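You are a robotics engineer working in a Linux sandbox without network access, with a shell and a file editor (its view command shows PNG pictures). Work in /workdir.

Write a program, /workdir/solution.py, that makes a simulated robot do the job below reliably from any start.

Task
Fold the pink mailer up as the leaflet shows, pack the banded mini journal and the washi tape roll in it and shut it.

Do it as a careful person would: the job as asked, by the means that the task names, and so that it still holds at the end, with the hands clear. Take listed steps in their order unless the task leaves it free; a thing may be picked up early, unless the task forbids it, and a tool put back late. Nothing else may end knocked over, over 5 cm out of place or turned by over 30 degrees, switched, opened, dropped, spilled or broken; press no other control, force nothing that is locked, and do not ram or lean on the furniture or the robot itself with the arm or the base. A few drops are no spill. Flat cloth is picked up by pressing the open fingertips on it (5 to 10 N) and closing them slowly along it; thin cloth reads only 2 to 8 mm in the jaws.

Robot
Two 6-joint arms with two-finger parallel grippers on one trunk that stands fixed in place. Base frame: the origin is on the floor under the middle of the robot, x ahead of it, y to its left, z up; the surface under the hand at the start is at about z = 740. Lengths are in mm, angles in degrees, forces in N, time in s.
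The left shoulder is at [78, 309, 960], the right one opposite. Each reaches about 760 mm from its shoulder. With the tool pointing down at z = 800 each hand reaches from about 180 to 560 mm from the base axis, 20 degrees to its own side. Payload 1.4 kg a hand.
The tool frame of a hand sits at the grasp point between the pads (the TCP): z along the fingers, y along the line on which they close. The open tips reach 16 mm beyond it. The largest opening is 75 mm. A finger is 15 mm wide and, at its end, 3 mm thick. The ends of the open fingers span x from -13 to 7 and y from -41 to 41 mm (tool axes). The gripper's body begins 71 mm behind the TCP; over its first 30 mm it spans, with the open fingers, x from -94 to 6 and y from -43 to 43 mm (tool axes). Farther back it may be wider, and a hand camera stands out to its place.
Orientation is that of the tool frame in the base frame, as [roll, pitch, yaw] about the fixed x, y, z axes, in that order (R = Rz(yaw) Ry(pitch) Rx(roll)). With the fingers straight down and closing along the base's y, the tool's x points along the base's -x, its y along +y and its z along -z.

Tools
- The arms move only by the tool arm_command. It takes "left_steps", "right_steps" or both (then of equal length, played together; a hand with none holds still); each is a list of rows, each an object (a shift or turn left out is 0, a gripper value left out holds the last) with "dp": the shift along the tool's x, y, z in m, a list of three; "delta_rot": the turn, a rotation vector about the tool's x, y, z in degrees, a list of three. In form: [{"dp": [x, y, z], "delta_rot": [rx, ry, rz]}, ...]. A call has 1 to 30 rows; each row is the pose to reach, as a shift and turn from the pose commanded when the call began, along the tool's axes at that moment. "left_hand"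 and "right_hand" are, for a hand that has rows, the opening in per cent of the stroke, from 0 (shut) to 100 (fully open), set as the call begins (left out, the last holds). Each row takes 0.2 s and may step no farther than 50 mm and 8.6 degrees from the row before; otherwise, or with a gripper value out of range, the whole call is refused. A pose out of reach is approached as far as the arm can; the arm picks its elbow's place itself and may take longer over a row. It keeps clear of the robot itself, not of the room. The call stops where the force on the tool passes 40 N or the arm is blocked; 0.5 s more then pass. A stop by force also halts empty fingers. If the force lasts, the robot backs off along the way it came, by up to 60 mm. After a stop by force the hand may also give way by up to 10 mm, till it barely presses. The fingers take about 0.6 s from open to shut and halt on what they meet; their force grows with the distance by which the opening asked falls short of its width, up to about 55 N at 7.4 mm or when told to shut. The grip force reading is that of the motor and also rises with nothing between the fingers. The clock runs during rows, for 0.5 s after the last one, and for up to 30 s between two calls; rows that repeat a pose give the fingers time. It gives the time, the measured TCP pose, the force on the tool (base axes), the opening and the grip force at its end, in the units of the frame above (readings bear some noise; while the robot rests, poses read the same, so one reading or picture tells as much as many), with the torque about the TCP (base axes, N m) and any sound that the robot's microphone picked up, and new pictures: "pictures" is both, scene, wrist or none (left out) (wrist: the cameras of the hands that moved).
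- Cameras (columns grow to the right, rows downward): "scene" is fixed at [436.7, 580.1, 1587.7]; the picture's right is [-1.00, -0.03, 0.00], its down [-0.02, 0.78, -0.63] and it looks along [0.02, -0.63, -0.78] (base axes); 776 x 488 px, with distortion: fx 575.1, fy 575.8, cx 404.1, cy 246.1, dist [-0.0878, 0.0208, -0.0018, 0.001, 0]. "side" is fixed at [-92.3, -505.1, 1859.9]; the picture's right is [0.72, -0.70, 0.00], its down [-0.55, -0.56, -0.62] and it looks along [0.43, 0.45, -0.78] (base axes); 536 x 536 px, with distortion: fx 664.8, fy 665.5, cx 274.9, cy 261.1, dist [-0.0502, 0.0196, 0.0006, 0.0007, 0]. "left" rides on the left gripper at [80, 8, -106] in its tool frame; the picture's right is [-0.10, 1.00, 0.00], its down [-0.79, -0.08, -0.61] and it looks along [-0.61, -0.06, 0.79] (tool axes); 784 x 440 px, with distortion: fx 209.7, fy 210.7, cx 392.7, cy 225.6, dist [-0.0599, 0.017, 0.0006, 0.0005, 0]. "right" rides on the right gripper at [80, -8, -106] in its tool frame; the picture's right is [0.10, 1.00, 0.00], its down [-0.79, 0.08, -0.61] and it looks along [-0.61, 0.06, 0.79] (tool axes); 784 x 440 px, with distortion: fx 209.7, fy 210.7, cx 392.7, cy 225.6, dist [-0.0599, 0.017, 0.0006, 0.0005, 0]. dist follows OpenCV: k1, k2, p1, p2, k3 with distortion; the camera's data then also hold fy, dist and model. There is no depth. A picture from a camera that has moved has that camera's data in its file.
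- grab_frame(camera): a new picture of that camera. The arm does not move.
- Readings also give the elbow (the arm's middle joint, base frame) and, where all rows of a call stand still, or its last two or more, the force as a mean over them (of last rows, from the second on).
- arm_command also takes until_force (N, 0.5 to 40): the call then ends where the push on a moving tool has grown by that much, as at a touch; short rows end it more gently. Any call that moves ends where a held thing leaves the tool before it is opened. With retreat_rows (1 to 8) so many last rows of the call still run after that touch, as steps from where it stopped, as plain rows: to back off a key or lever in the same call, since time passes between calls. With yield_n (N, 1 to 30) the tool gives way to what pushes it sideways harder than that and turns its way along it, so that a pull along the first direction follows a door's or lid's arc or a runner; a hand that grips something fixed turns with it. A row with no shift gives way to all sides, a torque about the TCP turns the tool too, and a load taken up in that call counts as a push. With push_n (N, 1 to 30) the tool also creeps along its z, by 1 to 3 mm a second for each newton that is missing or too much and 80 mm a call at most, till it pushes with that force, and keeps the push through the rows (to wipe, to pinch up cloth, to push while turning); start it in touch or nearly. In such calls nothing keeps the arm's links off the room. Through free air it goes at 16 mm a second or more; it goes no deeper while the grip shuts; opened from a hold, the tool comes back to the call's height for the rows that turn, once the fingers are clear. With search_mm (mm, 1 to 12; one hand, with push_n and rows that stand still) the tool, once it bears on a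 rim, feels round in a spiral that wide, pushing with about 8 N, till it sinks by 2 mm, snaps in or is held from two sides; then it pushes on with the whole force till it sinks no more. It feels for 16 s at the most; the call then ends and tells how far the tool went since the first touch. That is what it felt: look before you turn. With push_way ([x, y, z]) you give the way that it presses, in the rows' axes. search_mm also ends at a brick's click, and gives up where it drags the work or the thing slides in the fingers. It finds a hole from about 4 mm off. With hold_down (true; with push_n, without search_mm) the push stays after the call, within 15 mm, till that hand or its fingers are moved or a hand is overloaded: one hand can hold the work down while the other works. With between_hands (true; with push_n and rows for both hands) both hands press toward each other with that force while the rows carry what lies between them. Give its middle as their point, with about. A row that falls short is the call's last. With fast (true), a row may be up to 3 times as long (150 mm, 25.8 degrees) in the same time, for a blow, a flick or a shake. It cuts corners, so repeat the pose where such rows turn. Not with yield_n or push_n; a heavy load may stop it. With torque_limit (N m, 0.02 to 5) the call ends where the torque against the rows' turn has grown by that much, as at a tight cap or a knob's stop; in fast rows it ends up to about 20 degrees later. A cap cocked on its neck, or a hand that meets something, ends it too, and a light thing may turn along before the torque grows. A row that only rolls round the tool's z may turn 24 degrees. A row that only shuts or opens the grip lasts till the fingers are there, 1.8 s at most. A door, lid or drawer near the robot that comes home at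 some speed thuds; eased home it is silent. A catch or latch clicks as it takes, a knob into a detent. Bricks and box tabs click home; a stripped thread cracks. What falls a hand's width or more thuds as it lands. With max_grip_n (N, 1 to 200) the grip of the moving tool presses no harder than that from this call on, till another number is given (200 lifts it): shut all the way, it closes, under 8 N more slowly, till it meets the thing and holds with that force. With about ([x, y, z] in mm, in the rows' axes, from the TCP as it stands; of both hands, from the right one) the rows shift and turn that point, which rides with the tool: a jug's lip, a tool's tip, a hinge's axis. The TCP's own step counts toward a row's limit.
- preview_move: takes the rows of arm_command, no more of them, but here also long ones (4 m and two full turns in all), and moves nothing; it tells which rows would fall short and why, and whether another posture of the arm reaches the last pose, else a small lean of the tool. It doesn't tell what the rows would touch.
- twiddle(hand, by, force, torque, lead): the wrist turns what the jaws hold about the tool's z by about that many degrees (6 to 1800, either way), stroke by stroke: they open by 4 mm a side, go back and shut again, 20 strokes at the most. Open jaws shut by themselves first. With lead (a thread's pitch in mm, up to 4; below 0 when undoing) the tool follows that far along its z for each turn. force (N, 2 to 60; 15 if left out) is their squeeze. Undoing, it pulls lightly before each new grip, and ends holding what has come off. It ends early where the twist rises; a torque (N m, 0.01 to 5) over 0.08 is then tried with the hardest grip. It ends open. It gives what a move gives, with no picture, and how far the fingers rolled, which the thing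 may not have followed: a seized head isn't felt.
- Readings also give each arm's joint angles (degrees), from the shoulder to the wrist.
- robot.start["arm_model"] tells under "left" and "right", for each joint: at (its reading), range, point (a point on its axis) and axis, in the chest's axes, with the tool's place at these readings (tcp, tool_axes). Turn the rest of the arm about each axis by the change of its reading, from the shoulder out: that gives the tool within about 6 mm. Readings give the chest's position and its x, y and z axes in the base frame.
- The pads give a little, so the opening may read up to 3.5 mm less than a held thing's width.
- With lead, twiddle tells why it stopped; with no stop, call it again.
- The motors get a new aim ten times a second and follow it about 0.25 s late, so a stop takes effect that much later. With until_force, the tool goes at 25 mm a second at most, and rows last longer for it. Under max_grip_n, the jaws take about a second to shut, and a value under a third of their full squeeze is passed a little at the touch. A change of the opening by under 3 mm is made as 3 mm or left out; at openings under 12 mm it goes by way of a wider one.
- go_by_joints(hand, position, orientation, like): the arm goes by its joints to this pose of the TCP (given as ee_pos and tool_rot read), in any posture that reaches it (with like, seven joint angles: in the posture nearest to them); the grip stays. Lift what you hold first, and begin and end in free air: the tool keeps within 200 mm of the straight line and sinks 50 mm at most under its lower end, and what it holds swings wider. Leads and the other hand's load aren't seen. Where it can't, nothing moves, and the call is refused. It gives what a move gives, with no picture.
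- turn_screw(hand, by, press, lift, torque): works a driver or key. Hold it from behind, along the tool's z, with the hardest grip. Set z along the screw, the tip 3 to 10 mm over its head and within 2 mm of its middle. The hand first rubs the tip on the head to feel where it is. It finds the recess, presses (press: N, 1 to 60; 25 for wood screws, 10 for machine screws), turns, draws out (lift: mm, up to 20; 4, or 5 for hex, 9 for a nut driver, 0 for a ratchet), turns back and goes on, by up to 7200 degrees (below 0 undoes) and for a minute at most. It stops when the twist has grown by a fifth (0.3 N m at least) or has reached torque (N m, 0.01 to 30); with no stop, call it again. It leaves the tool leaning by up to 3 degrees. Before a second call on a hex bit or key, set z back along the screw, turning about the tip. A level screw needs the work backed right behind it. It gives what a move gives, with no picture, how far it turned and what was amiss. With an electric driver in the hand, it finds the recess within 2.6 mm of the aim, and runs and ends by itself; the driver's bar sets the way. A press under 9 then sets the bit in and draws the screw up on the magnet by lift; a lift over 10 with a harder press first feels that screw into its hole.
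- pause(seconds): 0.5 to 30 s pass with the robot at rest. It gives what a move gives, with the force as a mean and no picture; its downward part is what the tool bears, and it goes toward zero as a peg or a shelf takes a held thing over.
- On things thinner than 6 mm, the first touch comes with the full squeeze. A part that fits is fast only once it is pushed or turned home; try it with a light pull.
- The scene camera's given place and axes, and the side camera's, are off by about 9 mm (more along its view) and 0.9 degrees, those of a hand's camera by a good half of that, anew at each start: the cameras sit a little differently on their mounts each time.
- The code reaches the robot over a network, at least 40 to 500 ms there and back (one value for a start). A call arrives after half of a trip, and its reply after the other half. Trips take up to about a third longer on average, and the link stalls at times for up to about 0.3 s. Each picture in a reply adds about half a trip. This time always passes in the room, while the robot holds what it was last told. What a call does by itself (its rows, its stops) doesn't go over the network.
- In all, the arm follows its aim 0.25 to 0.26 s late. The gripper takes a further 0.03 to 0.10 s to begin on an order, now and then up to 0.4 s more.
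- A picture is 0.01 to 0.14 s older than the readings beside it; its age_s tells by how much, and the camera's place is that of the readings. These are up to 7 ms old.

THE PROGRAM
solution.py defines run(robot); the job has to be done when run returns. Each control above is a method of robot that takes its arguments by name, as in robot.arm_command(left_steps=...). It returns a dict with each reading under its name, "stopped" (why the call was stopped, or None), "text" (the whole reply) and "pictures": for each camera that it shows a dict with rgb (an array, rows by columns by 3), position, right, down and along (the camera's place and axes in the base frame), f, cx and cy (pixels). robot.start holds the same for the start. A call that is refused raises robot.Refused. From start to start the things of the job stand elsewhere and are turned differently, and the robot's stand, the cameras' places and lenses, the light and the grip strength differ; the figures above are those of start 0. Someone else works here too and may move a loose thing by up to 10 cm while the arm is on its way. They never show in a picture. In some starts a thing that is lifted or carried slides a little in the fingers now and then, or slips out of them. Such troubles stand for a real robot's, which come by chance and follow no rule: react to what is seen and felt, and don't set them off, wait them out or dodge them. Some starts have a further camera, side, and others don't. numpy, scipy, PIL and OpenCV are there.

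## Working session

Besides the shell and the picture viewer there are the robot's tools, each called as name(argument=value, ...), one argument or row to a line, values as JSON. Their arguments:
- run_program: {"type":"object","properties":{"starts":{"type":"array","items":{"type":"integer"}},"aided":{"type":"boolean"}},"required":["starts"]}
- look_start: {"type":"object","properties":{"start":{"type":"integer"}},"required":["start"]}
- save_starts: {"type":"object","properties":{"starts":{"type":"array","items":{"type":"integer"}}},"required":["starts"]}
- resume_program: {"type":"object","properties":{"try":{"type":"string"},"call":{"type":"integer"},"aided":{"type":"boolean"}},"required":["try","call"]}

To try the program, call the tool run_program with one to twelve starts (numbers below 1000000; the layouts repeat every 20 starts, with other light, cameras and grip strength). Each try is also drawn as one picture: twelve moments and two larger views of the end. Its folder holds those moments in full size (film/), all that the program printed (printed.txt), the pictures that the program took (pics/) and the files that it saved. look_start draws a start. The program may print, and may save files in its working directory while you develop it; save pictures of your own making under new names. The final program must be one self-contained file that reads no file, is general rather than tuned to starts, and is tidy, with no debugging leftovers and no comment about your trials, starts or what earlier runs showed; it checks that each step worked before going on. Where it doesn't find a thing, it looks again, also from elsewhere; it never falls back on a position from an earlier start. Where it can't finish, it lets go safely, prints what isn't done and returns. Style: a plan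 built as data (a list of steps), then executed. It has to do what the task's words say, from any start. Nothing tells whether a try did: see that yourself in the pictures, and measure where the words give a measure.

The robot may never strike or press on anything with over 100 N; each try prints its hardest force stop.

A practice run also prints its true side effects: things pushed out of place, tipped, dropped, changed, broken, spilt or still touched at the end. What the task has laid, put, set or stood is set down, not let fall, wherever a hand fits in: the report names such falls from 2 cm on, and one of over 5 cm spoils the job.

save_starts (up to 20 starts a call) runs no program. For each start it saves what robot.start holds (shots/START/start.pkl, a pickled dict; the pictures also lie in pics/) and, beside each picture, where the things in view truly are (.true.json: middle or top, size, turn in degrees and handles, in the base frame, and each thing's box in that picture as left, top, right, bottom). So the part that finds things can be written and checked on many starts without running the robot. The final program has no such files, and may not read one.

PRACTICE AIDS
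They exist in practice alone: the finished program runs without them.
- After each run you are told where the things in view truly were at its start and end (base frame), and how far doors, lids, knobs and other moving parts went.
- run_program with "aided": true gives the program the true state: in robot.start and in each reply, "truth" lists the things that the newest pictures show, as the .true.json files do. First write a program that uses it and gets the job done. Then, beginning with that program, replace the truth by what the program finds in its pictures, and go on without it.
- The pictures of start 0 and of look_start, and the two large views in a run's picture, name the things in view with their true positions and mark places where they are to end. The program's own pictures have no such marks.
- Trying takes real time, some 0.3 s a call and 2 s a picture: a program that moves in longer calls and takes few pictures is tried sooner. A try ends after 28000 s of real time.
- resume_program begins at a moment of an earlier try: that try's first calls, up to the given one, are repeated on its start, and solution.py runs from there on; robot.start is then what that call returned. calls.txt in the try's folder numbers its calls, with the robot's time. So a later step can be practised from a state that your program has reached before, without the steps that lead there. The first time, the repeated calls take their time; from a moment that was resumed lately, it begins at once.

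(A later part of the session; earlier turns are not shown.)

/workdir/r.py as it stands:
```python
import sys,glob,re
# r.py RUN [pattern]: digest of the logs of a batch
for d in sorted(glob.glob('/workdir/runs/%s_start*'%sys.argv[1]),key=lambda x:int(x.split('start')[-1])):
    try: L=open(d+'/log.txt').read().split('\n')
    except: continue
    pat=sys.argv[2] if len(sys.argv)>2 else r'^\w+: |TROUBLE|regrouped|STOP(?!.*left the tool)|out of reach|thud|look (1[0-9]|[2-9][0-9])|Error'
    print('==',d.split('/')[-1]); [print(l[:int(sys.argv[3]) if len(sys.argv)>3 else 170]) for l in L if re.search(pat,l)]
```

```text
truly, parts that move: pink mailer back wall turns from 90 (shut) to 0 (open) degrees: -0 at the start, -0.2 to 91.3 on the way, 91.2 at the end; pink mailer right back ear turns from 90 (shut) to 0 (open) degrees: 0 at the start, -18.7 to 145.2 on the way, 89.4 at the end; pink mailer front wall turns from 90 (shut) to 0 (open) degrees: 0 at the start, 0 to 143 on the way, 89.3 at the end; pink mailer right outer wall turns from 90 (shut) to 0 (open) degrees: -0 at the start, -0 to 90.4 on the way, 89.5 at the end; pink mailer left back ear turns from 90 (shut) to 0 (open) degrees: 0 at the start, -20.6 to 144.3 on the way, 89.5 at the end; pink mailer lid turns from 90 (shut) to 0 (open) degrees: -0 at the start, -12.7 to 91.5 on the way, 91.5 at the end; pink mailer left outer wall turns from 90 (shut) to 0 (open) degrees: -0 at the start, -5.1 to 90.4 on the way, 89.5 at the end; pink mailer right wall top turns from 90 (shut) to 0 (open) degrees: -0 at the start, -0 to 94.3 on the way, 92.4 at the end
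done [] 0 cheats 2 clicks 1118s

start 76: the program ran to its end; ended at 1228 s after 818 calls; force stops 0; side effects: none; picture: runs/146_start76/film.png
truly, at the start (base frame, mm): pink mailer middle [428.0, 204.0, 742.0], turned -94.0 degrees; banded mini journal middle [411.0, -140.0, 752.0], turned -138.0 degrees; pink mailer inside top [432.0, 203.0, 743.0], turned -94.0 degrees; washi tape roll middle [353.0, -65.0, 752.0], turned 38.0 degrees; pink mailer front wall middle [348.0, 209.0, 742.0], turned to 0.0 degrees (shut 90.0, open 0.0); pink mailer right front ear middle [342.0, 101.0, 742.0], turned to -0.0 degrees (shut 90.0, open 0.0); pink mailer left front ear middle [355.0, 316.0, 742.0], turned to -0.0 degrees (shut 90.0, open 0.0); pink mailer right outer wall middle [420.0, 86.0, 742.0], turned to -0.0 degrees (shut 90.0, open 0.0); pink mailer left outer wall middle [435.0, 321.0, 742.0], turned to -0.0 degrees (shut 90.0, open 0.0); pink mailer right wall top middle [418.0, 54.0, 742.0], turned to 0.0 degrees (shut 90.0, open 0.0); pink mailer back wall middle [508.0, 198.0, 742.0], turned to -0.0 degrees (shut 90.0, open 0.0); pink mailer left wall top middle [437.0, 353.0, 742.0], turned to 0.0 degrees (shut 90.0, open 0.0); pink mailer right inner wall middle [416.0, 23.0, 742.0], turned to 0.0 degrees (shut 90.0, open 0.0); pink mailer right back ear middle [500.0, 91.0, 742.0], turned to -0.0 degrees (shut 90.0, open 0.0); pink mailer left back ear middle [513.0, 306.0, 742.0], turned to 0.0 degrees (shut 90.0, open 0.0); pink mailer left inner wall middle [439.0, 385.0, 742.0], turned to 0.0 degrees (shut 90.0, open 0.0)
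truly, at the end (base frame, mm): pink mailer middle [400.0, 90.0, 741.0], turned -90.0 degrees; pink mailer lid middle [401.0, 90.0, 797.0], turned to 91.5 degrees (shut 90.0, open 0.0); pink mailer right wall top middle [400.0, 4.0, 800.0], turned to 87.0 degrees (shut 90.0, open 0.0); pink mailer front wall middle [348.0, 90.0, 770.0], turned to 89.3 degrees (shut 90.0, open 0.0); pink mailer tuck flap middle [351.0, 90.0, 769.0], turned to 88.1 degrees (shut 90.0, open 0.0); pink mailer right lid wing middle [401.0, 13.0, 776.0], turned to 90.1 degrees (shut 90.0, open 0.0); pink mailer right front ear middle [370.0, 5.0, 769.0], turned to 89.4 degrees (shut 90.0, open 0.0); pink mailer right inner wall middle [400.0, 8.0, 772.0], turned to 92.3 degrees (shut 90.0, open 0.0); pink mailer right outer wall middle [400.0, 1.0, 771.0], turned to 89.5 degrees (shut 90.0, open 0.0); pink mailer back wall middle [451.0, 89.0, 771.0], turned to 91.2 degrees (shut 90.0, open 0.0); pink mailer left wall top middle [401.0, 175.0, 799.0], turned to 94.3 degrees (shut 90.0, open 0.0); pink mailer left lid wing middle [402.0, 167.0, 776.0], turned to 89.2 degrees (shut 90.0, open 0.0); pink mailer left inner wall middle [401.0, 171.0, 771.0], turned to 85.0 degrees (shut 90.0, open 0.0); pink mailer left outer wall middle [401.0, 178.0, 771.0], turned to 89.5 degrees (shut 90.0, open 0.0); order board middle [386.0, -109.0, 742.0], turned -142.0 degrees; mailer leaflet middle [787.0, 221.0, 873.0], turned -85.0 degrees
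truly, parts that move: pink mailer front wall turns from 90 (shut) to 0 (open) degrees: 0 at the start, 0 to 142.8 on the way, 89.3 at the end; pink mailer right front ear turns from 90 (shut) to 0 (open) degrees: -0 at the start, -16.3 to 135.6 on the way, 89.4 at the end; pink mailer left front ear turns from 90 (shut) to 0 (open) degrees: -0 at the start, -18.5 to 145.2 on the way, 89.4 at the end; pink mailer right outer wall turns from 90 (shut) to 0 (open) degrees: -0 at the start, -0 to 90.4 on the way, 89.5 at the end; pink mailer left outer wall turns from 90 (shut) to 0 (open) degrees: -0 at the start, -4.5 to 90.5 on the way, 89.5 at the end; pink mailer right wall top turns from 90 (shut) to 0 (open) degrees: 0 at the start, 0 to 94.6 on the way, 87 at the end; pink mailer back wall turns from 90 (shut) to 0 (open) degrees: -0 at the start, -0.5 to 91.3 on the way, 91.2 at the end; pink mailer left wall top turns from 90 (shut) to 0 (open) degrees: 0 at the start, 0 to 99 on the way, 94.3 at the end
done ['pack1', 'pack1', 'pack1'] 0 cheats 2 clicks 1218s

start 77: the program ran to its end; ended at 1263 s after 748 calls; force stops 0; side effects: none; picture: runs/146_start77/film.png
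truly, at the start (base frame, mm): pink mailer middle [381.0, 169.0, 741.0], turned -66.0 degrees; banded mini journal middle [385.0, -198.0, 752.0], turned -177.0 degrees; pink mailer inside top [385.0, 171.0, 743.0], turned -66.0 degrees; washi tape roll middle [386.0, -103.0, 752.0], turned -1.0 degrees; pink mailer front wall middle [307.0, 137.0, 741.0], turned to 0.0 degrees (shut 90.0, open 0.0); pink mailer left outer wall middle [334.0, 277.0, 741.0], turned to -0.0 degrees (shut 90.0, open 0.0); pink mailer left front ear middle [265.0, 236.0, 741.0], turned to -0.0 degrees (shut 90.0, open 0.0); pink mailer left wall top middle [321.0, 307.0, 741.0], turned to -0.0 degrees (shut 90.0, open 0.0); pink mailer back wall middle [455.0, 202.0, 741.0], turned to -0.0 degrees (shut 90.0, open 0.0); pink mailer left back ear middle [410.0, 299.0, 741.0], turned to 0.0 degrees (shut 90.0, open 0.0); pink mailer left inner wall middle [308.0, 336.0, 741.0], turned to -0.0 degrees (shut 90.0, open 0.0); pink mailer right front ear middle [351.0, 39.0, 741.0], turned to -0.0 degrees (shut 90.0, open 0.0); pink mailer right outer wall middle [428.0, 62.0, 741.0], turned to -0.0 degrees (shut 90.0, open 0.0); pink mailer right back ear middle [496.0, 102.0, 741.0], turned to 0.0 degrees (shut 90.0, open 0.0); pink mailer lid middle [527.0, 233.0, 741.0], turned to -0.0 degrees (shut 90.0, open 0.0); pink mailer left lid wing middle [488.0, 323.0, 741.0], turned to 0.0 degrees (shut 90.0, open 0.0)
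truly, at the end (base frame, mm): pink mailer middle [398.0, 95.0, 741.0], turned -90.0 degrees; pink mailer lid middle [399.0, 95.0, 797.0], turned to 91.3 degrees (shut 90.0, open 0.0); pink mailer right wall top middle [399.0, 10.0, 799.0], turned to 90.6 degrees (shut 90.0, open 0.0); pink mailer front wall middle [346.0, 95.0, 770.0], turned to 89.3 degrees (shut 90.0, open 0.0); pink mailer tuck flap middle [349.0, 95.0, 770.0], turned to 88.2 degrees (shut 90.0, open 0.0); pink mailer right lid wing middle [400.0, 18.0, 776.0], turned to 91.3 degrees (shut 90.0, open 0.0); pink mailer right front ear middle [369.0, 10.0, 769.0], turned to 89.4 degrees (shut 90.0, open 0.0); pink mailer right inner wall middle [399.0, 13.0, 771.0], turned to 88.7 degrees (shut 90.0, open 0.0); pink mailer right outer wall middle [399.0, 6.0, 771.0], turned to 89.5 degrees (shut 90.0, open 0.0); pink mailer back wall middle [449.0, 95.0, 771.0], turned to 91.2 degrees (shut 90.0, open 0.0); pink mailer left wall top middle [398.0, 180.0, 799.0], turned to 93.9 degrees (shut 90.0, open 0.0); pink mailer left lid wing middle [399.0, 172.0, 776.0], turned to 89.5 degrees (shut 90.0, open 0.0); pink mailer left inner wall middle [398.0, 176.0, 771.0], turned to 85.4 degrees (shut 90.0, open 0.0); pink mailer left outer wall middle [398.0, 183.0, 771.0], turned to 89.5 degrees (shut 90.0, open 0.0); order board middle [385.0, -158.0, 742.0], turned 179.0 degrees
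truly, parts that move: pink mailer front wall turns from 90 (shut) to 0 (open) degrees: 0 at the start, 0 to 142.5 on the way, 89.3 at the end; pink mailer left outer wall turns from 90 (shut) to 0 (open) degrees: -0 at the start, -3.5 to 90.4 on the way, 89.5 at the end; pink mailer left front ear turns from 90 (shut) to 0 (open) degrees: -0 at the start, -17.8 to 144.6 on the way, 89.4 at the end; pink mailer left wall top turns from 90 (shut) to 0 (open) degrees: -0 at the start, -0 to 99.3 on the way, 93.9 at the end; pink mailer back wall turns from 90 (shut) to 0 (open) degrees: -0 at the start, -1.1 to 91.3 on the way, 91.2 at the end; pink mailer left back ear turns from 90 (shut) to 0 (open) degrees: 0 at the start, -20.2 to 146.3 on the way, 89.9 at the end; pink mailer left inner wall turns from 90 (shut) to 0 (open) degrees: -0 at the start, -0 to 112 on the way, 85.4 at the end; pink mailer right front ear turns from 90 (shut) to 0 (open) degrees: -0 at the start, -15.5 to 137.6 on the way, 89.4 at the end
done [] 0 cheats 2 clicks 1184s

start 78: the program ran to its end; ended at 469 s after 285 calls; force stops 0; side effects: none; picture: runs/146_start78/film.png
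truly, at the start (base frame, mm): pink mailer middle [335.0, 160.0, 741.0], turned -117.0 degrees; banded mini journal middle [419.0, -138.0, 752.0], turned 116.0 degrees; pink mailer inside top [338.0, 158.0, 743.0], turned -117.0 degrees; washi tape roll middle [507.0, -102.0, 752.0], turned -68.0 degrees; pink mailer right inner wall middle [252.0, -1.0, 741.0], turned to -0.0 degrees (shut 90.0, open 0.0); pink mailer right wall top middle [266.0, 27.0, 741.0], turned to -0.0 degrees (shut 90.0, open 0.0); pink mailer right back ear middle [356.0, 28.0, 741.0], turned to 0.0 degrees (shut 90.0, open 0.0); pink mailer right outer wall middle [281.0, 55.0, 741.0], turned to -0.0 degrees (shut 90.0, open 0.0); order board middle [456.0, -123.0, 742.0], turned 112.0 degrees; pink mailer right lid wing middle [432.0, -1.0, 741.0], turned to 0.0 degrees (shut 90.0, open 0.0); pink mailer front wall middle [264.0, 196.0, 741.0], turned to 0.0 degrees (shut 90.0, open 0.0); pink mailer right front ear middle [215.0, 101.0, 741.0], turned to -0.0 degrees (shut 90.0, open 0.0); pink mailer left front ear middle [314.0, 291.0, 741.0], turned to -0.0 degrees (shut 90.0, open 0.0); pink mailer left outer wall middle [389.0, 264.0, 741.0], turned to -0.0 degrees (shut 90.0, open 0.0); pink mailer back wall middle [406.0, 123.0, 741.0], turned to -0.0 degrees (shut 90.0, open 0.0); pink mailer left wall top middle [404.0, 293.0, 741.0], turned to -0.0 degrees (shut 90.0, open 0.0)
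truly, at the end (base frame, mm): pink mailer middle [378.0, 222.0, 742.0], turned -90.0 degrees; banded mini journal middle [419.0, -138.0, 752.0], turned 116.0 degrees; pink mailer inside top [382.0, 222.0, 743.0], turned -90.0 degrees; washi tape roll middle [507.0, -102.0, 752.0], turned -68.0 degrees; pink mailer left inner wall middle [377.0, 389.0, 770.0], turned to 13.2 degrees (shut 90.0, open 0.0); pink mailer right lid wing middle [467.0, 125.0, 844.0], turned to 0.0 degrees (shut 90.0, open 0.0); pink mailer right front ear middle [319.0, 114.0, 768.0], turned to -3.5 degrees (shut 90.0, open 0.0); pink mailer right inner wall middle [380.0, 41.0, 742.0], turned to 0.4 degrees (shut 90.0, open 0.0); pink mailer left front ear middle [316.0, 329.0, 767.0], turned to -7.6 degrees (shut 90.0, open 0.0); pink mailer right wall top middle [380.0, 72.0, 742.0], turned to 0.7 degrees (shut 90.0, open 0.0); pink mailer left lid wing middle [465.0, 321.0, 844.0], turned to 0.0 degrees (shut 90.0, open 0.0); pink mailer left wall top middle [377.0, 371.0, 744.0], turned to 44.4 degrees (shut 90.0, open 0.0); pink mailer right outer wall middle [379.0, 105.0, 742.0], turned to -0.0 degrees (shut 90.0, open 0.0); pink mailer right back ear middle [442.0, 115.0, 767.0], turned to -5.1 degrees (shut 90.0, open 0.0); pink mailer left outer wall middle [377.0, 340.0, 742.0], turned to 0.0 degrees (shut 90.0, open 0.0); pink mailer left back ear middle [440.0, 330.0, 767.0], turned to -6.4 degrees (shut 90.0, open 0.0)
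truly, parts that move: pink mailer right inner wall turns from 90 (shut) to 0 (open) degrees: -0 at the start, -0 to 0.4 on the way, 0.4 at the end; pink mailer right wall top turns from 90 (shut) to 0 (open) degrees: -0 at the start, -0.2 to 0.8 on the way, 0.7 at the end; pink mailer right back ear turns from 90 (shut) to 0 (open) degrees: 0 at the start, -18.5 to 18.3 on the way, -5.1 at the end; pink mailer right outer wall turns from 90 (shut) to 0 (open) degrees: -0 at the start, -0 to 1.1 on the way, -0 at the end; pink mailer right lid wing turns from 90 (shut) to 0 (open) degrees: 0 at the start, -1.6 to 0.1 on the way, 0 at the end; pink mailer front wall turns from 90 (shut) to 0 (open) degrees: 0 at the start, 0 to 143.2 on the way, 74.7 at the end; pink mailer right front ear turns from 90 (shut) to 0 (open) degrees: -0 at the start, -16.9 to 6.6 on the way, -3.5 at the end; pink mailer left front ear turns from 90 (shut) to 0 (open) degrees: -0 at the start, -19.4 to -0 on the way, -7.6 at the end
LEFT rbe ['rbe', 'rbe', 'rbe', 'rbe'] 0 cheats 0 clicks 480s

start 80: the program ran to its end; ended at 1065 s after 708 calls; force stops 0; side effects: none; picture: runs/146_start80/film.png
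truly, at the start (base frame, mm): pink mailer middle [390.0, 70.0, 741.0], turned -108.0 degrees; banded mini journal middle [508.0, -229.0, 752.0], turned -5.0 degrees; pink mailer inside top [394.0, 69.0, 743.0], turned -108.0 degrees; washi tape roll middle [495.0, -323.0, 752.0], turned 171.0 degrees; pink mailer front wall middle [314.0, 95.0, 741.0], turned to 0.0 degrees (shut 90.0, open 0.0); pink mailer right front ear middle [281.0, -7.0, 741.0], turned to -0.0 degrees (shut 90.0, open 0.0); pink mailer left front ear middle [349.0, 197.0, 741.0], turned to -0.0 degrees (shut 90.0, open 0.0); pink mailer right outer wall middle [353.0, -42.0, 741.0], turned to -0.0 degrees (shut 90.0, open 0.0); pink mailer right wall top middle [343.0, -72.0, 741.0], turned to -0.0 degrees (shut 90.0, open 0.0); pink mailer left outer wall middle [427.0, 181.0, 741.0], turned to -0.0 degrees (shut 90.0, open 0.0); pink mailer right inner wall middle [333.0, -102.0, 741.0], turned to -0.0 degrees (shut 90.0, open 0.0); pink mailer back wall middle [467.0, 45.0, 741.0], turned to -0.0 degrees (shut 90.0, open 0.0); pink mailer right back ear middle [431.0, -57.0, 741.0], turned to 0.0 degrees (shut 90.0, open 0.0); pink mailer left wall top middle [437.0, 212.0, 741.0], turned to -0.0 degrees (shut 90.0, open 0.0); pink mailer left back ear middle [499.0, 147.0, 741.0], turned to 0.0 degrees (shut 90.0, open 0.0); pink mailer left inner wall middle [447.0, 242.0, 741.0], turned to -0.0 degrees (shut 90.0, open 0.0)
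truly, at the end (base frame, mm): pink mailer middle [405.0, 90.0, 741.0], turned -90.0 degrees; pink mailer lid middle [405.0, 90.0, 797.0], turned to 91.5 degrees (shut 90.0, open 0.0); pink mailer right wall top middle [405.0, 5.0, 799.0], turned to 93.6 degrees (shut 90.0, open 0.0); pink mailer front wall middle [353.0, 90.0, 770.0], turned to 89.3 degrees (shut 90.0, open 0.0); pink mailer tuck flap middle [356.0, 90.0, 769.0], turned to 88.0 degrees (shut 90.0, open 0.0); pink mailer right lid wing middle [406.0, 15.0, 776.0], turned to 93.9 degrees (shut 90.0, open 0.0); pink mailer right front ear middle [376.0, 5.0, 769.0], turned to 89.4 degrees (shut 90.0, open 0.0); pink mailer right inner wall middle [405.0, 9.0, 771.0], turned to 85.7 degrees (shut 90.0, open 0.0); pink mailer right outer wall middle [405.0, 2.0, 771.0], turned to 89.5 degrees (shut 90.0, open 0.0); pink mailer left wall top middle [405.0, 176.0, 799.0], turned to 93.6 degrees (shut 90.0, open 0.0); pink mailer back wall middle [456.0, 90.0, 771.0], turned to 91.2 degrees (shut 90.0, open 0.0); pink mailer left lid wing middle [406.0, 168.0, 776.0], turned to 89.0 degrees (shut 90.0, open 0.0); pink mailer left inner wall middle [405.0, 172.0, 771.0], turned to 85.6 degrees (shut 90.0, open 0.0); pink mailer left outer wall middle [405.0, 179.0, 771.0], turned to 89.5 degrees (shut 90.0, open 0.0); order board middle [503.0, -269.0, 742.0], turned -9.0 degrees; mailer leaflet middle [802.0, 107.0, 873.0], turned -103.0 degrees
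truly, parts that move: pink mailer front wall turns from 90 (shut) to 0 (open) degrees: 0 at the start, 0 to 143.3 on the way, 89.3 at the end; pink mailer right front ear turns from 90 (shut) to 0 (open) degrees: -0 at the start, -17.1 to 141.2 on the way, 89.4 at the end; pink mailer left front ear turns from 90 (shut) to 0 (open) degrees: -0 at the start, -19.5 to 145 on the way, 89.4 at the end; pink mailer right outer wall turns from 90 (shut) to 0 (open) degrees: -0 at the start, -0 to 90.4 on the way, 89.5 at the end; pink mailer right wall top turns from 90 (shut) to 0 (open) degrees: -0 at the start, -0 to 97.8 on the way, 93.6 at the end; pink mailer left outer wall turns from 90 (shut) to 0 (open) degrees: -0 at the start, -1.1 to 90.4 on the way, 89.5 at the end; pink mailer right inner wall turns from 90 (shut) to 0 (open) degrees: -0 at the start, -0 to 110.7 on the way, 85.7 at the end; pink mailer back wall turns from 90 (shut) to 0 (open) degrees: -0 at the start, -1.3 to 91.3 on the way, 91.2 at the end
done [] 0 cheats 2 clicks 1081s

start 89: the program ran to its end; ended at 1371 s after 751 calls; force stops 0; side effects: none; picture: runs/146_start89/film.png
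truly, at the start (base frame, mm): pink mailer middle [312.0, 171.0, 741.0], turned -74.0 degrees; banded mini journal middle [383.0, -154.0, 752.0], turned 143.0 degrees; pink mailer inside top [316.0, 172.0, 743.0], turned -74.0 degrees; washi tape roll middle [445.0, -81.0, 752.0], turned -41.0 degrees; order board middle [409.0, -123.0, 742.0], turned 139.0 degrees; pink mailer right inner wall middle [362.0, -3.0, 741.0], turned to -0.0 degrees (shut 90.0, open 0.0); pink mailer right wall top middle [353.0, 27.0, 741.0], turned to -0.0 degrees (shut 90.0, open 0.0); pink mailer back wall middle [390.0, 193.0, 741.0], turned to -0.0 degrees (shut 90.0, open 0.0); pink mailer left outer wall middle [280.0, 284.0, 741.0], turned to -0.0 degrees (shut 90.0, open 0.0); pink mailer left back ear middle [358.0, 296.0, 741.0], turned to 0.0 degrees (shut 90.0, open 0.0); pink mailer right front ear middle [265.0, 46.0, 741.0], turned to -0.0 degrees (shut 90.0, open 0.0); pink mailer right outer wall middle [344.0, 58.0, 741.0], turned to -0.0 degrees (shut 90.0, open 0.0); pink mailer left wall top middle [271.0, 315.0, 741.0], turned to -0.0 degrees (shut 90.0, open 0.0); pink mailer front wall middle [235.0, 149.0, 741.0], turned to 0.0 degrees (shut 90.0, open 0.0); pink mailer left front ear middle [206.0, 253.0, 741.0], turned to -0.0 degrees (shut 90.0, open 0.0); pink mailer lid middle [465.0, 215.0, 741.0], turned to -0.0 degrees (shut 90.0, open 0.0)
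truly, at the end (base frame, mm): pink mailer lid middle [395.0, 99.0, 797.0], turned to 91.5 degrees (shut 90.0, open 0.0); pink mailer right wall top middle [396.0, 13.0, 800.0], turned to 85.9 degrees (shut 90.0, open 0.0); pink mailer front wall middle [342.0, 98.0, 770.0], turned to 89.3 degrees (shut 90.0, open 0.0); pink mailer tuck flap middle [345.0, 98.0, 769.0], turned to 88.1 degrees (shut 90.0, open 0.0); pink mailer right lid wing middle [397.0, 22.0, 776.0], turned to 90.1 degrees (shut 90.0, open 0.0); pink mailer right front ear middle [366.0, 13.0, 769.0], turned to 89.4 degrees (shut 90.0, open 0.0); pink mailer right inner wall middle [395.0, 17.0, 772.0], turned to 93.3 degrees (shut 90.0, open 0.0); pink mailer right outer wall middle [396.0, 10.0, 771.0], turned to 89.5 degrees (shut 90.0, open 0.0); pink mailer back wall middle [445.0, 99.0, 771.0], turned to 91.2 degrees (shut 90.0, open 0.0); pink mailer left wall top middle [393.0, 184.0, 799.0], turned to 94.3 degrees (shut 90.0, open 0.0); pink mailer left lid wing middle [394.0, 176.0, 776.0], turned to 88.9 degrees (shut 90.0, open 0.0); pink mailer left inner wall middle [393.0, 180.0, 771.0], turned to 84.9 degrees (shut 90.0, open 0.0); pink mailer left outer wall middle [393.0, 187.0, 771.0], turned to 89.5 degrees (shut 90.0, open 0.0); order board middle [409.0, -123.0, 742.0], turned 139.0 degrees; mailer leaflet middle [708.0, 285.0, 873.0], turned -82.0 degrees
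truly, parts that move: pink mailer right inner wall turns from 90 (shut) to 0 (open) degrees: -0 at the start, -0 to 111.2 on the way, 93.3 at the end; pink mailer right wall top turns from 90 (shut) to 0 (open) degrees: -0 at the start, -0.1 to 92.3 on the way, 85.9 at the end; pink mailer back wall turns from 90 (shut) to 0 (open) degrees: -0 at the start, -0.7 to 91.3 on the way, 91.2 at the end; pink mailer left outer wall turns from 90 (shut) to 0 (open) degrees: -0 at the start, -3.9 to 90.4 on the way, 89.5 at the end; pink mailer left back ear turns from 90 (shut) to 0 (open) degrees: 0 at the start, -20.6 to 145.1 on the way, 89.6 at the end; pink mailer right front ear turns from 90 (shut) to 0 (open) degrees: -0 at the start, -15.6 to 137.4 on the way, 89.4 at the end; pink mailer right outer wall turns from 90 (shut) to 0 (open) degrees: -0 at the start, -0.1 to 90.4 on the way, 89.5 at the end; pink mailer left wall top turns from 90 (shut) to 0 (open) degrees: -0 at the start, -0 to 99 on the way, 94.3 at the end
done [] 0 cheats 2 clicks 1239s

start 92: the program ran to its end; ended at 1156 s after 730 calls; force stops 0; side effects: none; picture: runs/146_start92/film.png
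truly, at the start (base frame, mm): pink mailer middle [401.0, 212.0, 741.0], turned -120.0 degrees; banded mini journal middle [343.0, -159.0, 752.0], turned 146.0 degrees; pink mailer inside top [404.0, 210.0, 743.0], turned -120.0 degrees; washi tape roll middle [400.0, -84.0, 752.0], turned -38.0 degrees; pink mailer front wall middle [331.0, 252.0, 741.0], turned to 0.0 degrees (shut 90.0, open 0.0); pink mailer right front ear middle [279.0, 158.0, 741.0], turned to -0.0 degrees (shut 90.0, open 0.0); pink mailer left front ear middle [386.0, 344.0, 741.0], turned to -0.0 degrees (shut 90.0, open 0.0); pink mailer right outer wall middle [342.0, 110.0, 741.0], turned to -0.0 degrees (shut 90.0, open 0.0); pink mailer right wall top middle [326.0, 82.0, 741.0], turned to -0.0 degrees (shut 90.0, open 0.0); pink mailer left outer wall middle [460.0, 313.0, 741.0], turned to -0.0 degrees (shut 90.0, open 0.0); pink mailer back wall middle [471.0, 171.0, 741.0], turned to -0.0 degrees (shut 90.0, open 0.0); pink mailer right inner wall middle [310.0, 55.0, 741.0], turned to -0.0 degrees (shut 90.0, open 0.0); pink mailer right back ear middle [415.0, 79.0, 741.0], turned to 0.0 degrees (shut 90.0, open 0.0); pink mailer left wall top middle [476.0, 341.0, 741.0], turned to -0.0 degrees (shut 90.0, open 0.0); pink mailer left back ear middle [523.0, 265.0, 741.0], turned to 0.0 degrees (shut 90.0, open 0.0); pink mailer left inner wall middle [492.0, 369.0, 741.0], turned to -0.0 degrees (shut 90.0, open 0.0)
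truly, at the end (base frame, mm): pink mailer middle [399.0, 89.0, 741.0], turned -90.0 degrees; pink mailer lid middle [399.0, 89.0, 797.0], turned to 91.5 degrees (shut 90.0, open 0.0); pink mailer right wall top middle [399.0, 3.0, 800.0], turned to 85.6 degrees (shut 90.0, open 0.0); pink mailer front wall middle [347.0, 88.0, 770.0], turned to 89.3 degrees (shut 90.0, open 0.0); pink mailer tuck flap middle [350.0, 88.0, 769.0], turned to 88.1 degrees (shut 90.0, open 0.0); pink mailer right lid wing middle [400.0, 12.0, 776.0], turned to 90.4 degrees (shut 90.0, open 0.0); pink mailer right front ear middle [370.0, 3.0, 769.0], turned to 89.4 degrees (shut 90.0, open 0.0); pink mailer right inner wall middle [399.0, 7.0, 772.0], turned to 93.6 degrees (shut 90.0, open 0.0); pink mailer right outer wall middle [399.0, 0.0, 771.0], turned to 89.5 degrees (shut 90.0, open 0.0); pink mailer back wall middle [450.0, 89.0, 771.0], turned to 91.2 degrees (shut 90.0, open 0.0); pink mailer left wall top middle [398.0, 174.0, 799.0], turned to 94.6 degrees (shut 90.0, open 0.0); pink mailer left lid wing middle [399.0, 166.0, 776.0], turned to 89.3 degrees (shut 90.0, open 0.0); pink mailer left inner wall middle [398.0, 170.0, 771.0], turned to 84.7 degrees (shut 90.0, open 0.0); pink mailer left outer wall middle [398.0, 177.0, 771.0], turned to 89.5 degrees (shut 90.0, open 0.0); order board middle [367.0, -127.0, 742.0], turned 142.0 degrees; mailer leaflet middle [787.0, 250.0, 873.0], turned -96.0 degrees
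truly, parts that move: pink mailer front wall turns from 90 (shut) to 0 (open) degrees: 0 at the start, 0 to 143.2 on the way, 89.3 at the end; pink mailer right front ear turns from 90 (shut) to 0 (open) degrees: -0 at the start, -17.3 to 135.5 on the way, 89.4 at the end; pink mailer left front ear turns from 90 (shut) to 0 (open) degrees: -0 at the start, -19.3 to 144.8 on the way, 89.4 at the end; pink mailer right outer wall turns from 90 (shut) to 0 (open) degrees: -0 at the start, -0 to 90.4 on the way, 89.5 at the end; pink mailer right wall top turns from 90 (shut) to 0 (open) degrees: -0 at the start, -0 to 94 on the way, 85.6 at the end; pink mailer left outer wall turns from 90 (shut) to 0 (open) degrees: -0 at the start, -3.8 to 90.4 on the way, 89.5 at the end; pink mailer back wall turns from 90 (shut) to 0 (open) degrees: -0 at the start, -1.3 to 143.8 on the way, 91.2 at the end; pink mailer right inner wall turns from 90 (shut) to 0 (open) degrees: -0 at the start, -0 to 110.9 on the way, 93.6 at the end
done [] 0 cheats 2 clicks 1145s

start 99: the program ran to its end; ended at 1169 s after 804 calls; force stops 0; side effects: none; picture: runs/146_start99/film.png
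truly, at the start (base frame, mm): pink mailer middle [260.0, 226.0, 741.0], turned -88.0 degrees; banded mini journal middle [219.0, -69.0, 752.0], turned 83.0 degrees; pink mailer inside top [264.0, 226.0, 743.0], turned -88.0 degrees; washi tape roll middle [312.0, -86.0, 752.0], turned -101.0 degrees; pink mailer right inner wall middle [267.0, 45.0, 741.0], turned to -0.0 degrees (shut 90.0, open 0.0); pink mailer right wall top middle [266.0, 76.0, 741.0], turned to -0.0 degrees (shut 90.0, open 0.0); order board middle [258.0, -76.0, 742.0], turned 79.0 degrees; pink mailer right outer wall middle [265.0, 109.0, 741.0], turned to -0.0 degrees (shut 90.0, open 0.0); pink mailer right back ear middle [343.0, 122.0, 741.0], turned to 0.0 degrees (shut 90.0, open 0.0); pink mailer right front ear middle [185.0, 116.0, 741.0], turned to -0.0 degrees (shut 90.0, open 0.0); pink mailer back wall middle [341.0, 229.0, 741.0], turned to -0.0 degrees (shut 90.0, open 0.0); pink mailer left back ear middle [335.0, 336.0, 741.0], turned to 0.0 degrees (shut 90.0, open 0.0); pink mailer lid middle [420.0, 232.0, 741.0], turned to -0.0 degrees (shut 90.0, open 0.0); pink mailer left lid wing middle [416.0, 330.0, 741.0], turned to 0.0 degrees (shut 90.0, open 0.0); pink mailer right lid wing middle [424.0, 134.0, 741.0], turned to 0.0 degrees (shut 90.0, open 0.0); pink mailer left outer wall middle [256.0, 343.0, 741.0], turned to -0.0 degrees (shut 90.0, open 0.0)
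truly, at the end (base frame, mm): pink mailer middle [412.0, 99.0, 741.0], turned -88.0 degrees; pink mailer lid middle [412.0, 99.0, 797.0], turned to 91.5 degrees (shut 90.0, open 0.0); pink mailer right wall top middle [416.0, 13.0, 799.0], turned to 92.4 degrees (shut 90.0, open 0.0); pink mailer front wall middle [360.0, 96.0, 770.0], turned to 89.3 degrees (shut 90.0, open 0.0); pink mailer tuck flap middle [363.0, 97.0, 769.0], turned to 88.1 degrees (shut 90.0, open 0.0); pink mailer right lid wing middle [416.0, 22.0, 776.0], turned to 90.7 degrees (shut 90.0, open 0.0); pink mailer right front ear middle [386.0, 12.0, 769.0], turned to 89.4 degrees (shut 90.0, open 0.0); pink mailer right inner wall middle [415.0, 17.0, 771.0], turned to 86.9 degrees (shut 90.0, open 0.0); pink mailer right outer wall middle [416.0, 10.0, 771.0], turned to 89.5 degrees (shut 90.0, open 0.0); pink mailer back wall middle [463.0, 101.0, 771.0], turned to 91.2 degrees (shut 90.0, open 0.0); pink mailer left wall top middle [408.0, 184.0, 799.0], turned to 94.4 degrees (shut 90.0, open 0.0); pink mailer left lid wing middle [410.0, 176.0, 776.0], turned to 89.0 degrees (shut 90.0, open 0.0); pink mailer left inner wall middle [408.0, 180.0, 771.0], turned to 84.9 degrees (shut 90.0, open 0.0); pink mailer left outer wall middle [408.0, 187.0, 771.0], turned to 89.5 degrees (shut 90.0, open 0.0); order board middle [258.0, -75.0, 742.0], turned 79.0 degrees; mailer leaflet middle [698.0, 228.0, 873.0], turned -72.0 degrees
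truly, parts that move: pink mailer right inner wall turns from 90 (shut) to 0 (open) degrees: -0 at the start, -0 to 111.7 on the way, 86.9 at the end; pink mailer right wall top turns from 90 (shut) to 0 (open) degrees: -0 at the start, -0 to 94.9 on the way, 92.4 at the end; pink mailer right outer wall turns from 90 (shut) to 0 (open) degrees: -0 at the start, -0.1 to 90.4 on the way, 89.5 at the end; pink mailer right back ear turns from 90 (shut) to 0 (open) degrees: 0 at the start, -18.2 to 142.8 on the way, 89.4 at the end; pink mailer right front ear turns from 90 (shut) to 0 (open) degrees: -0 at the start, -15.4 to 135.8 on the way, 89.4 at the end; pink mailer back wall turns from 90 (shut) to 0 (open) degrees: -0 at the start, -0.2 to 91.3 on the way, 91.2 at the end; pink mailer left back ear turns from 90 (shut) to 0 (open) degrees: 0 at the start, -20 to 144.4 on the way, 89.8 at the end; pink mailer lid turns from 90 (shut) to 0 (open) degrees: -0 at the start, -14.1 to 91.5 on the way, 91.5 at the end
done ['scoop1', 'scoop2'] 0 cheats 2 clicks 1202s
```

```bash
cd /workdir && python3 r.py 146 '^\w+: |JUMP|LOST|STOP(?!.*left the tool)|thud|settle miss|look (1[0-9]|[2-9][0-9])' 130
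```

```text
== 146_start71
survey: the order board is not to be seen
survey: the order board is not to be seen
survey: the order board is not to be seen
survey: the order board is not to be seen
== 146_start73
== 146_start75
== 146_start76
pack1: the tape is no longer there
pack1: the tape is no longer there
pack1: the tape is no longer there
  settle miss 6
== 146_start77
== 146_start78
  196 look 10 ri off [ 1 -7 -2  0  0 -1]  
rbe: the right back ear is caught
  settle miss 12
rbe: the right hand is caught on something
  239 look 46 ri rw=0(-6) rt=1(40)  
241 STOP ('stopped in row 7 (right hand): the arm was blocked; the commanded pose is now the measured one', [368.8, 10.4, 913.9], 
rbe: the right arm was stopped on its way
  settle miss 8
rbe: the right back ear is caught
== 146_start80
  settle miss 6
  687 look 14 flap lid=92(84)  
== 146_start89
  114 look 2 ri  JUMP [ 10.3 -24.1   1.8] 
== 146_start92
  settle miss 9
  259 look 11 ri ri=18(6)  
== 146_start99
scoop1: the left arm was stopped on its way
  116 look 3 lo off [ 1  0 -3  0  0  0] JUMP [33.3  1.4  6.3] 
304 STOP ('stopped in row 5 (right hand): the arm was blocked; the commanded pose is now the measured one', [366.8, 57.2, 802.0], 
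scoop2: the right arm was stopped at the side flap
  settle miss 6
```

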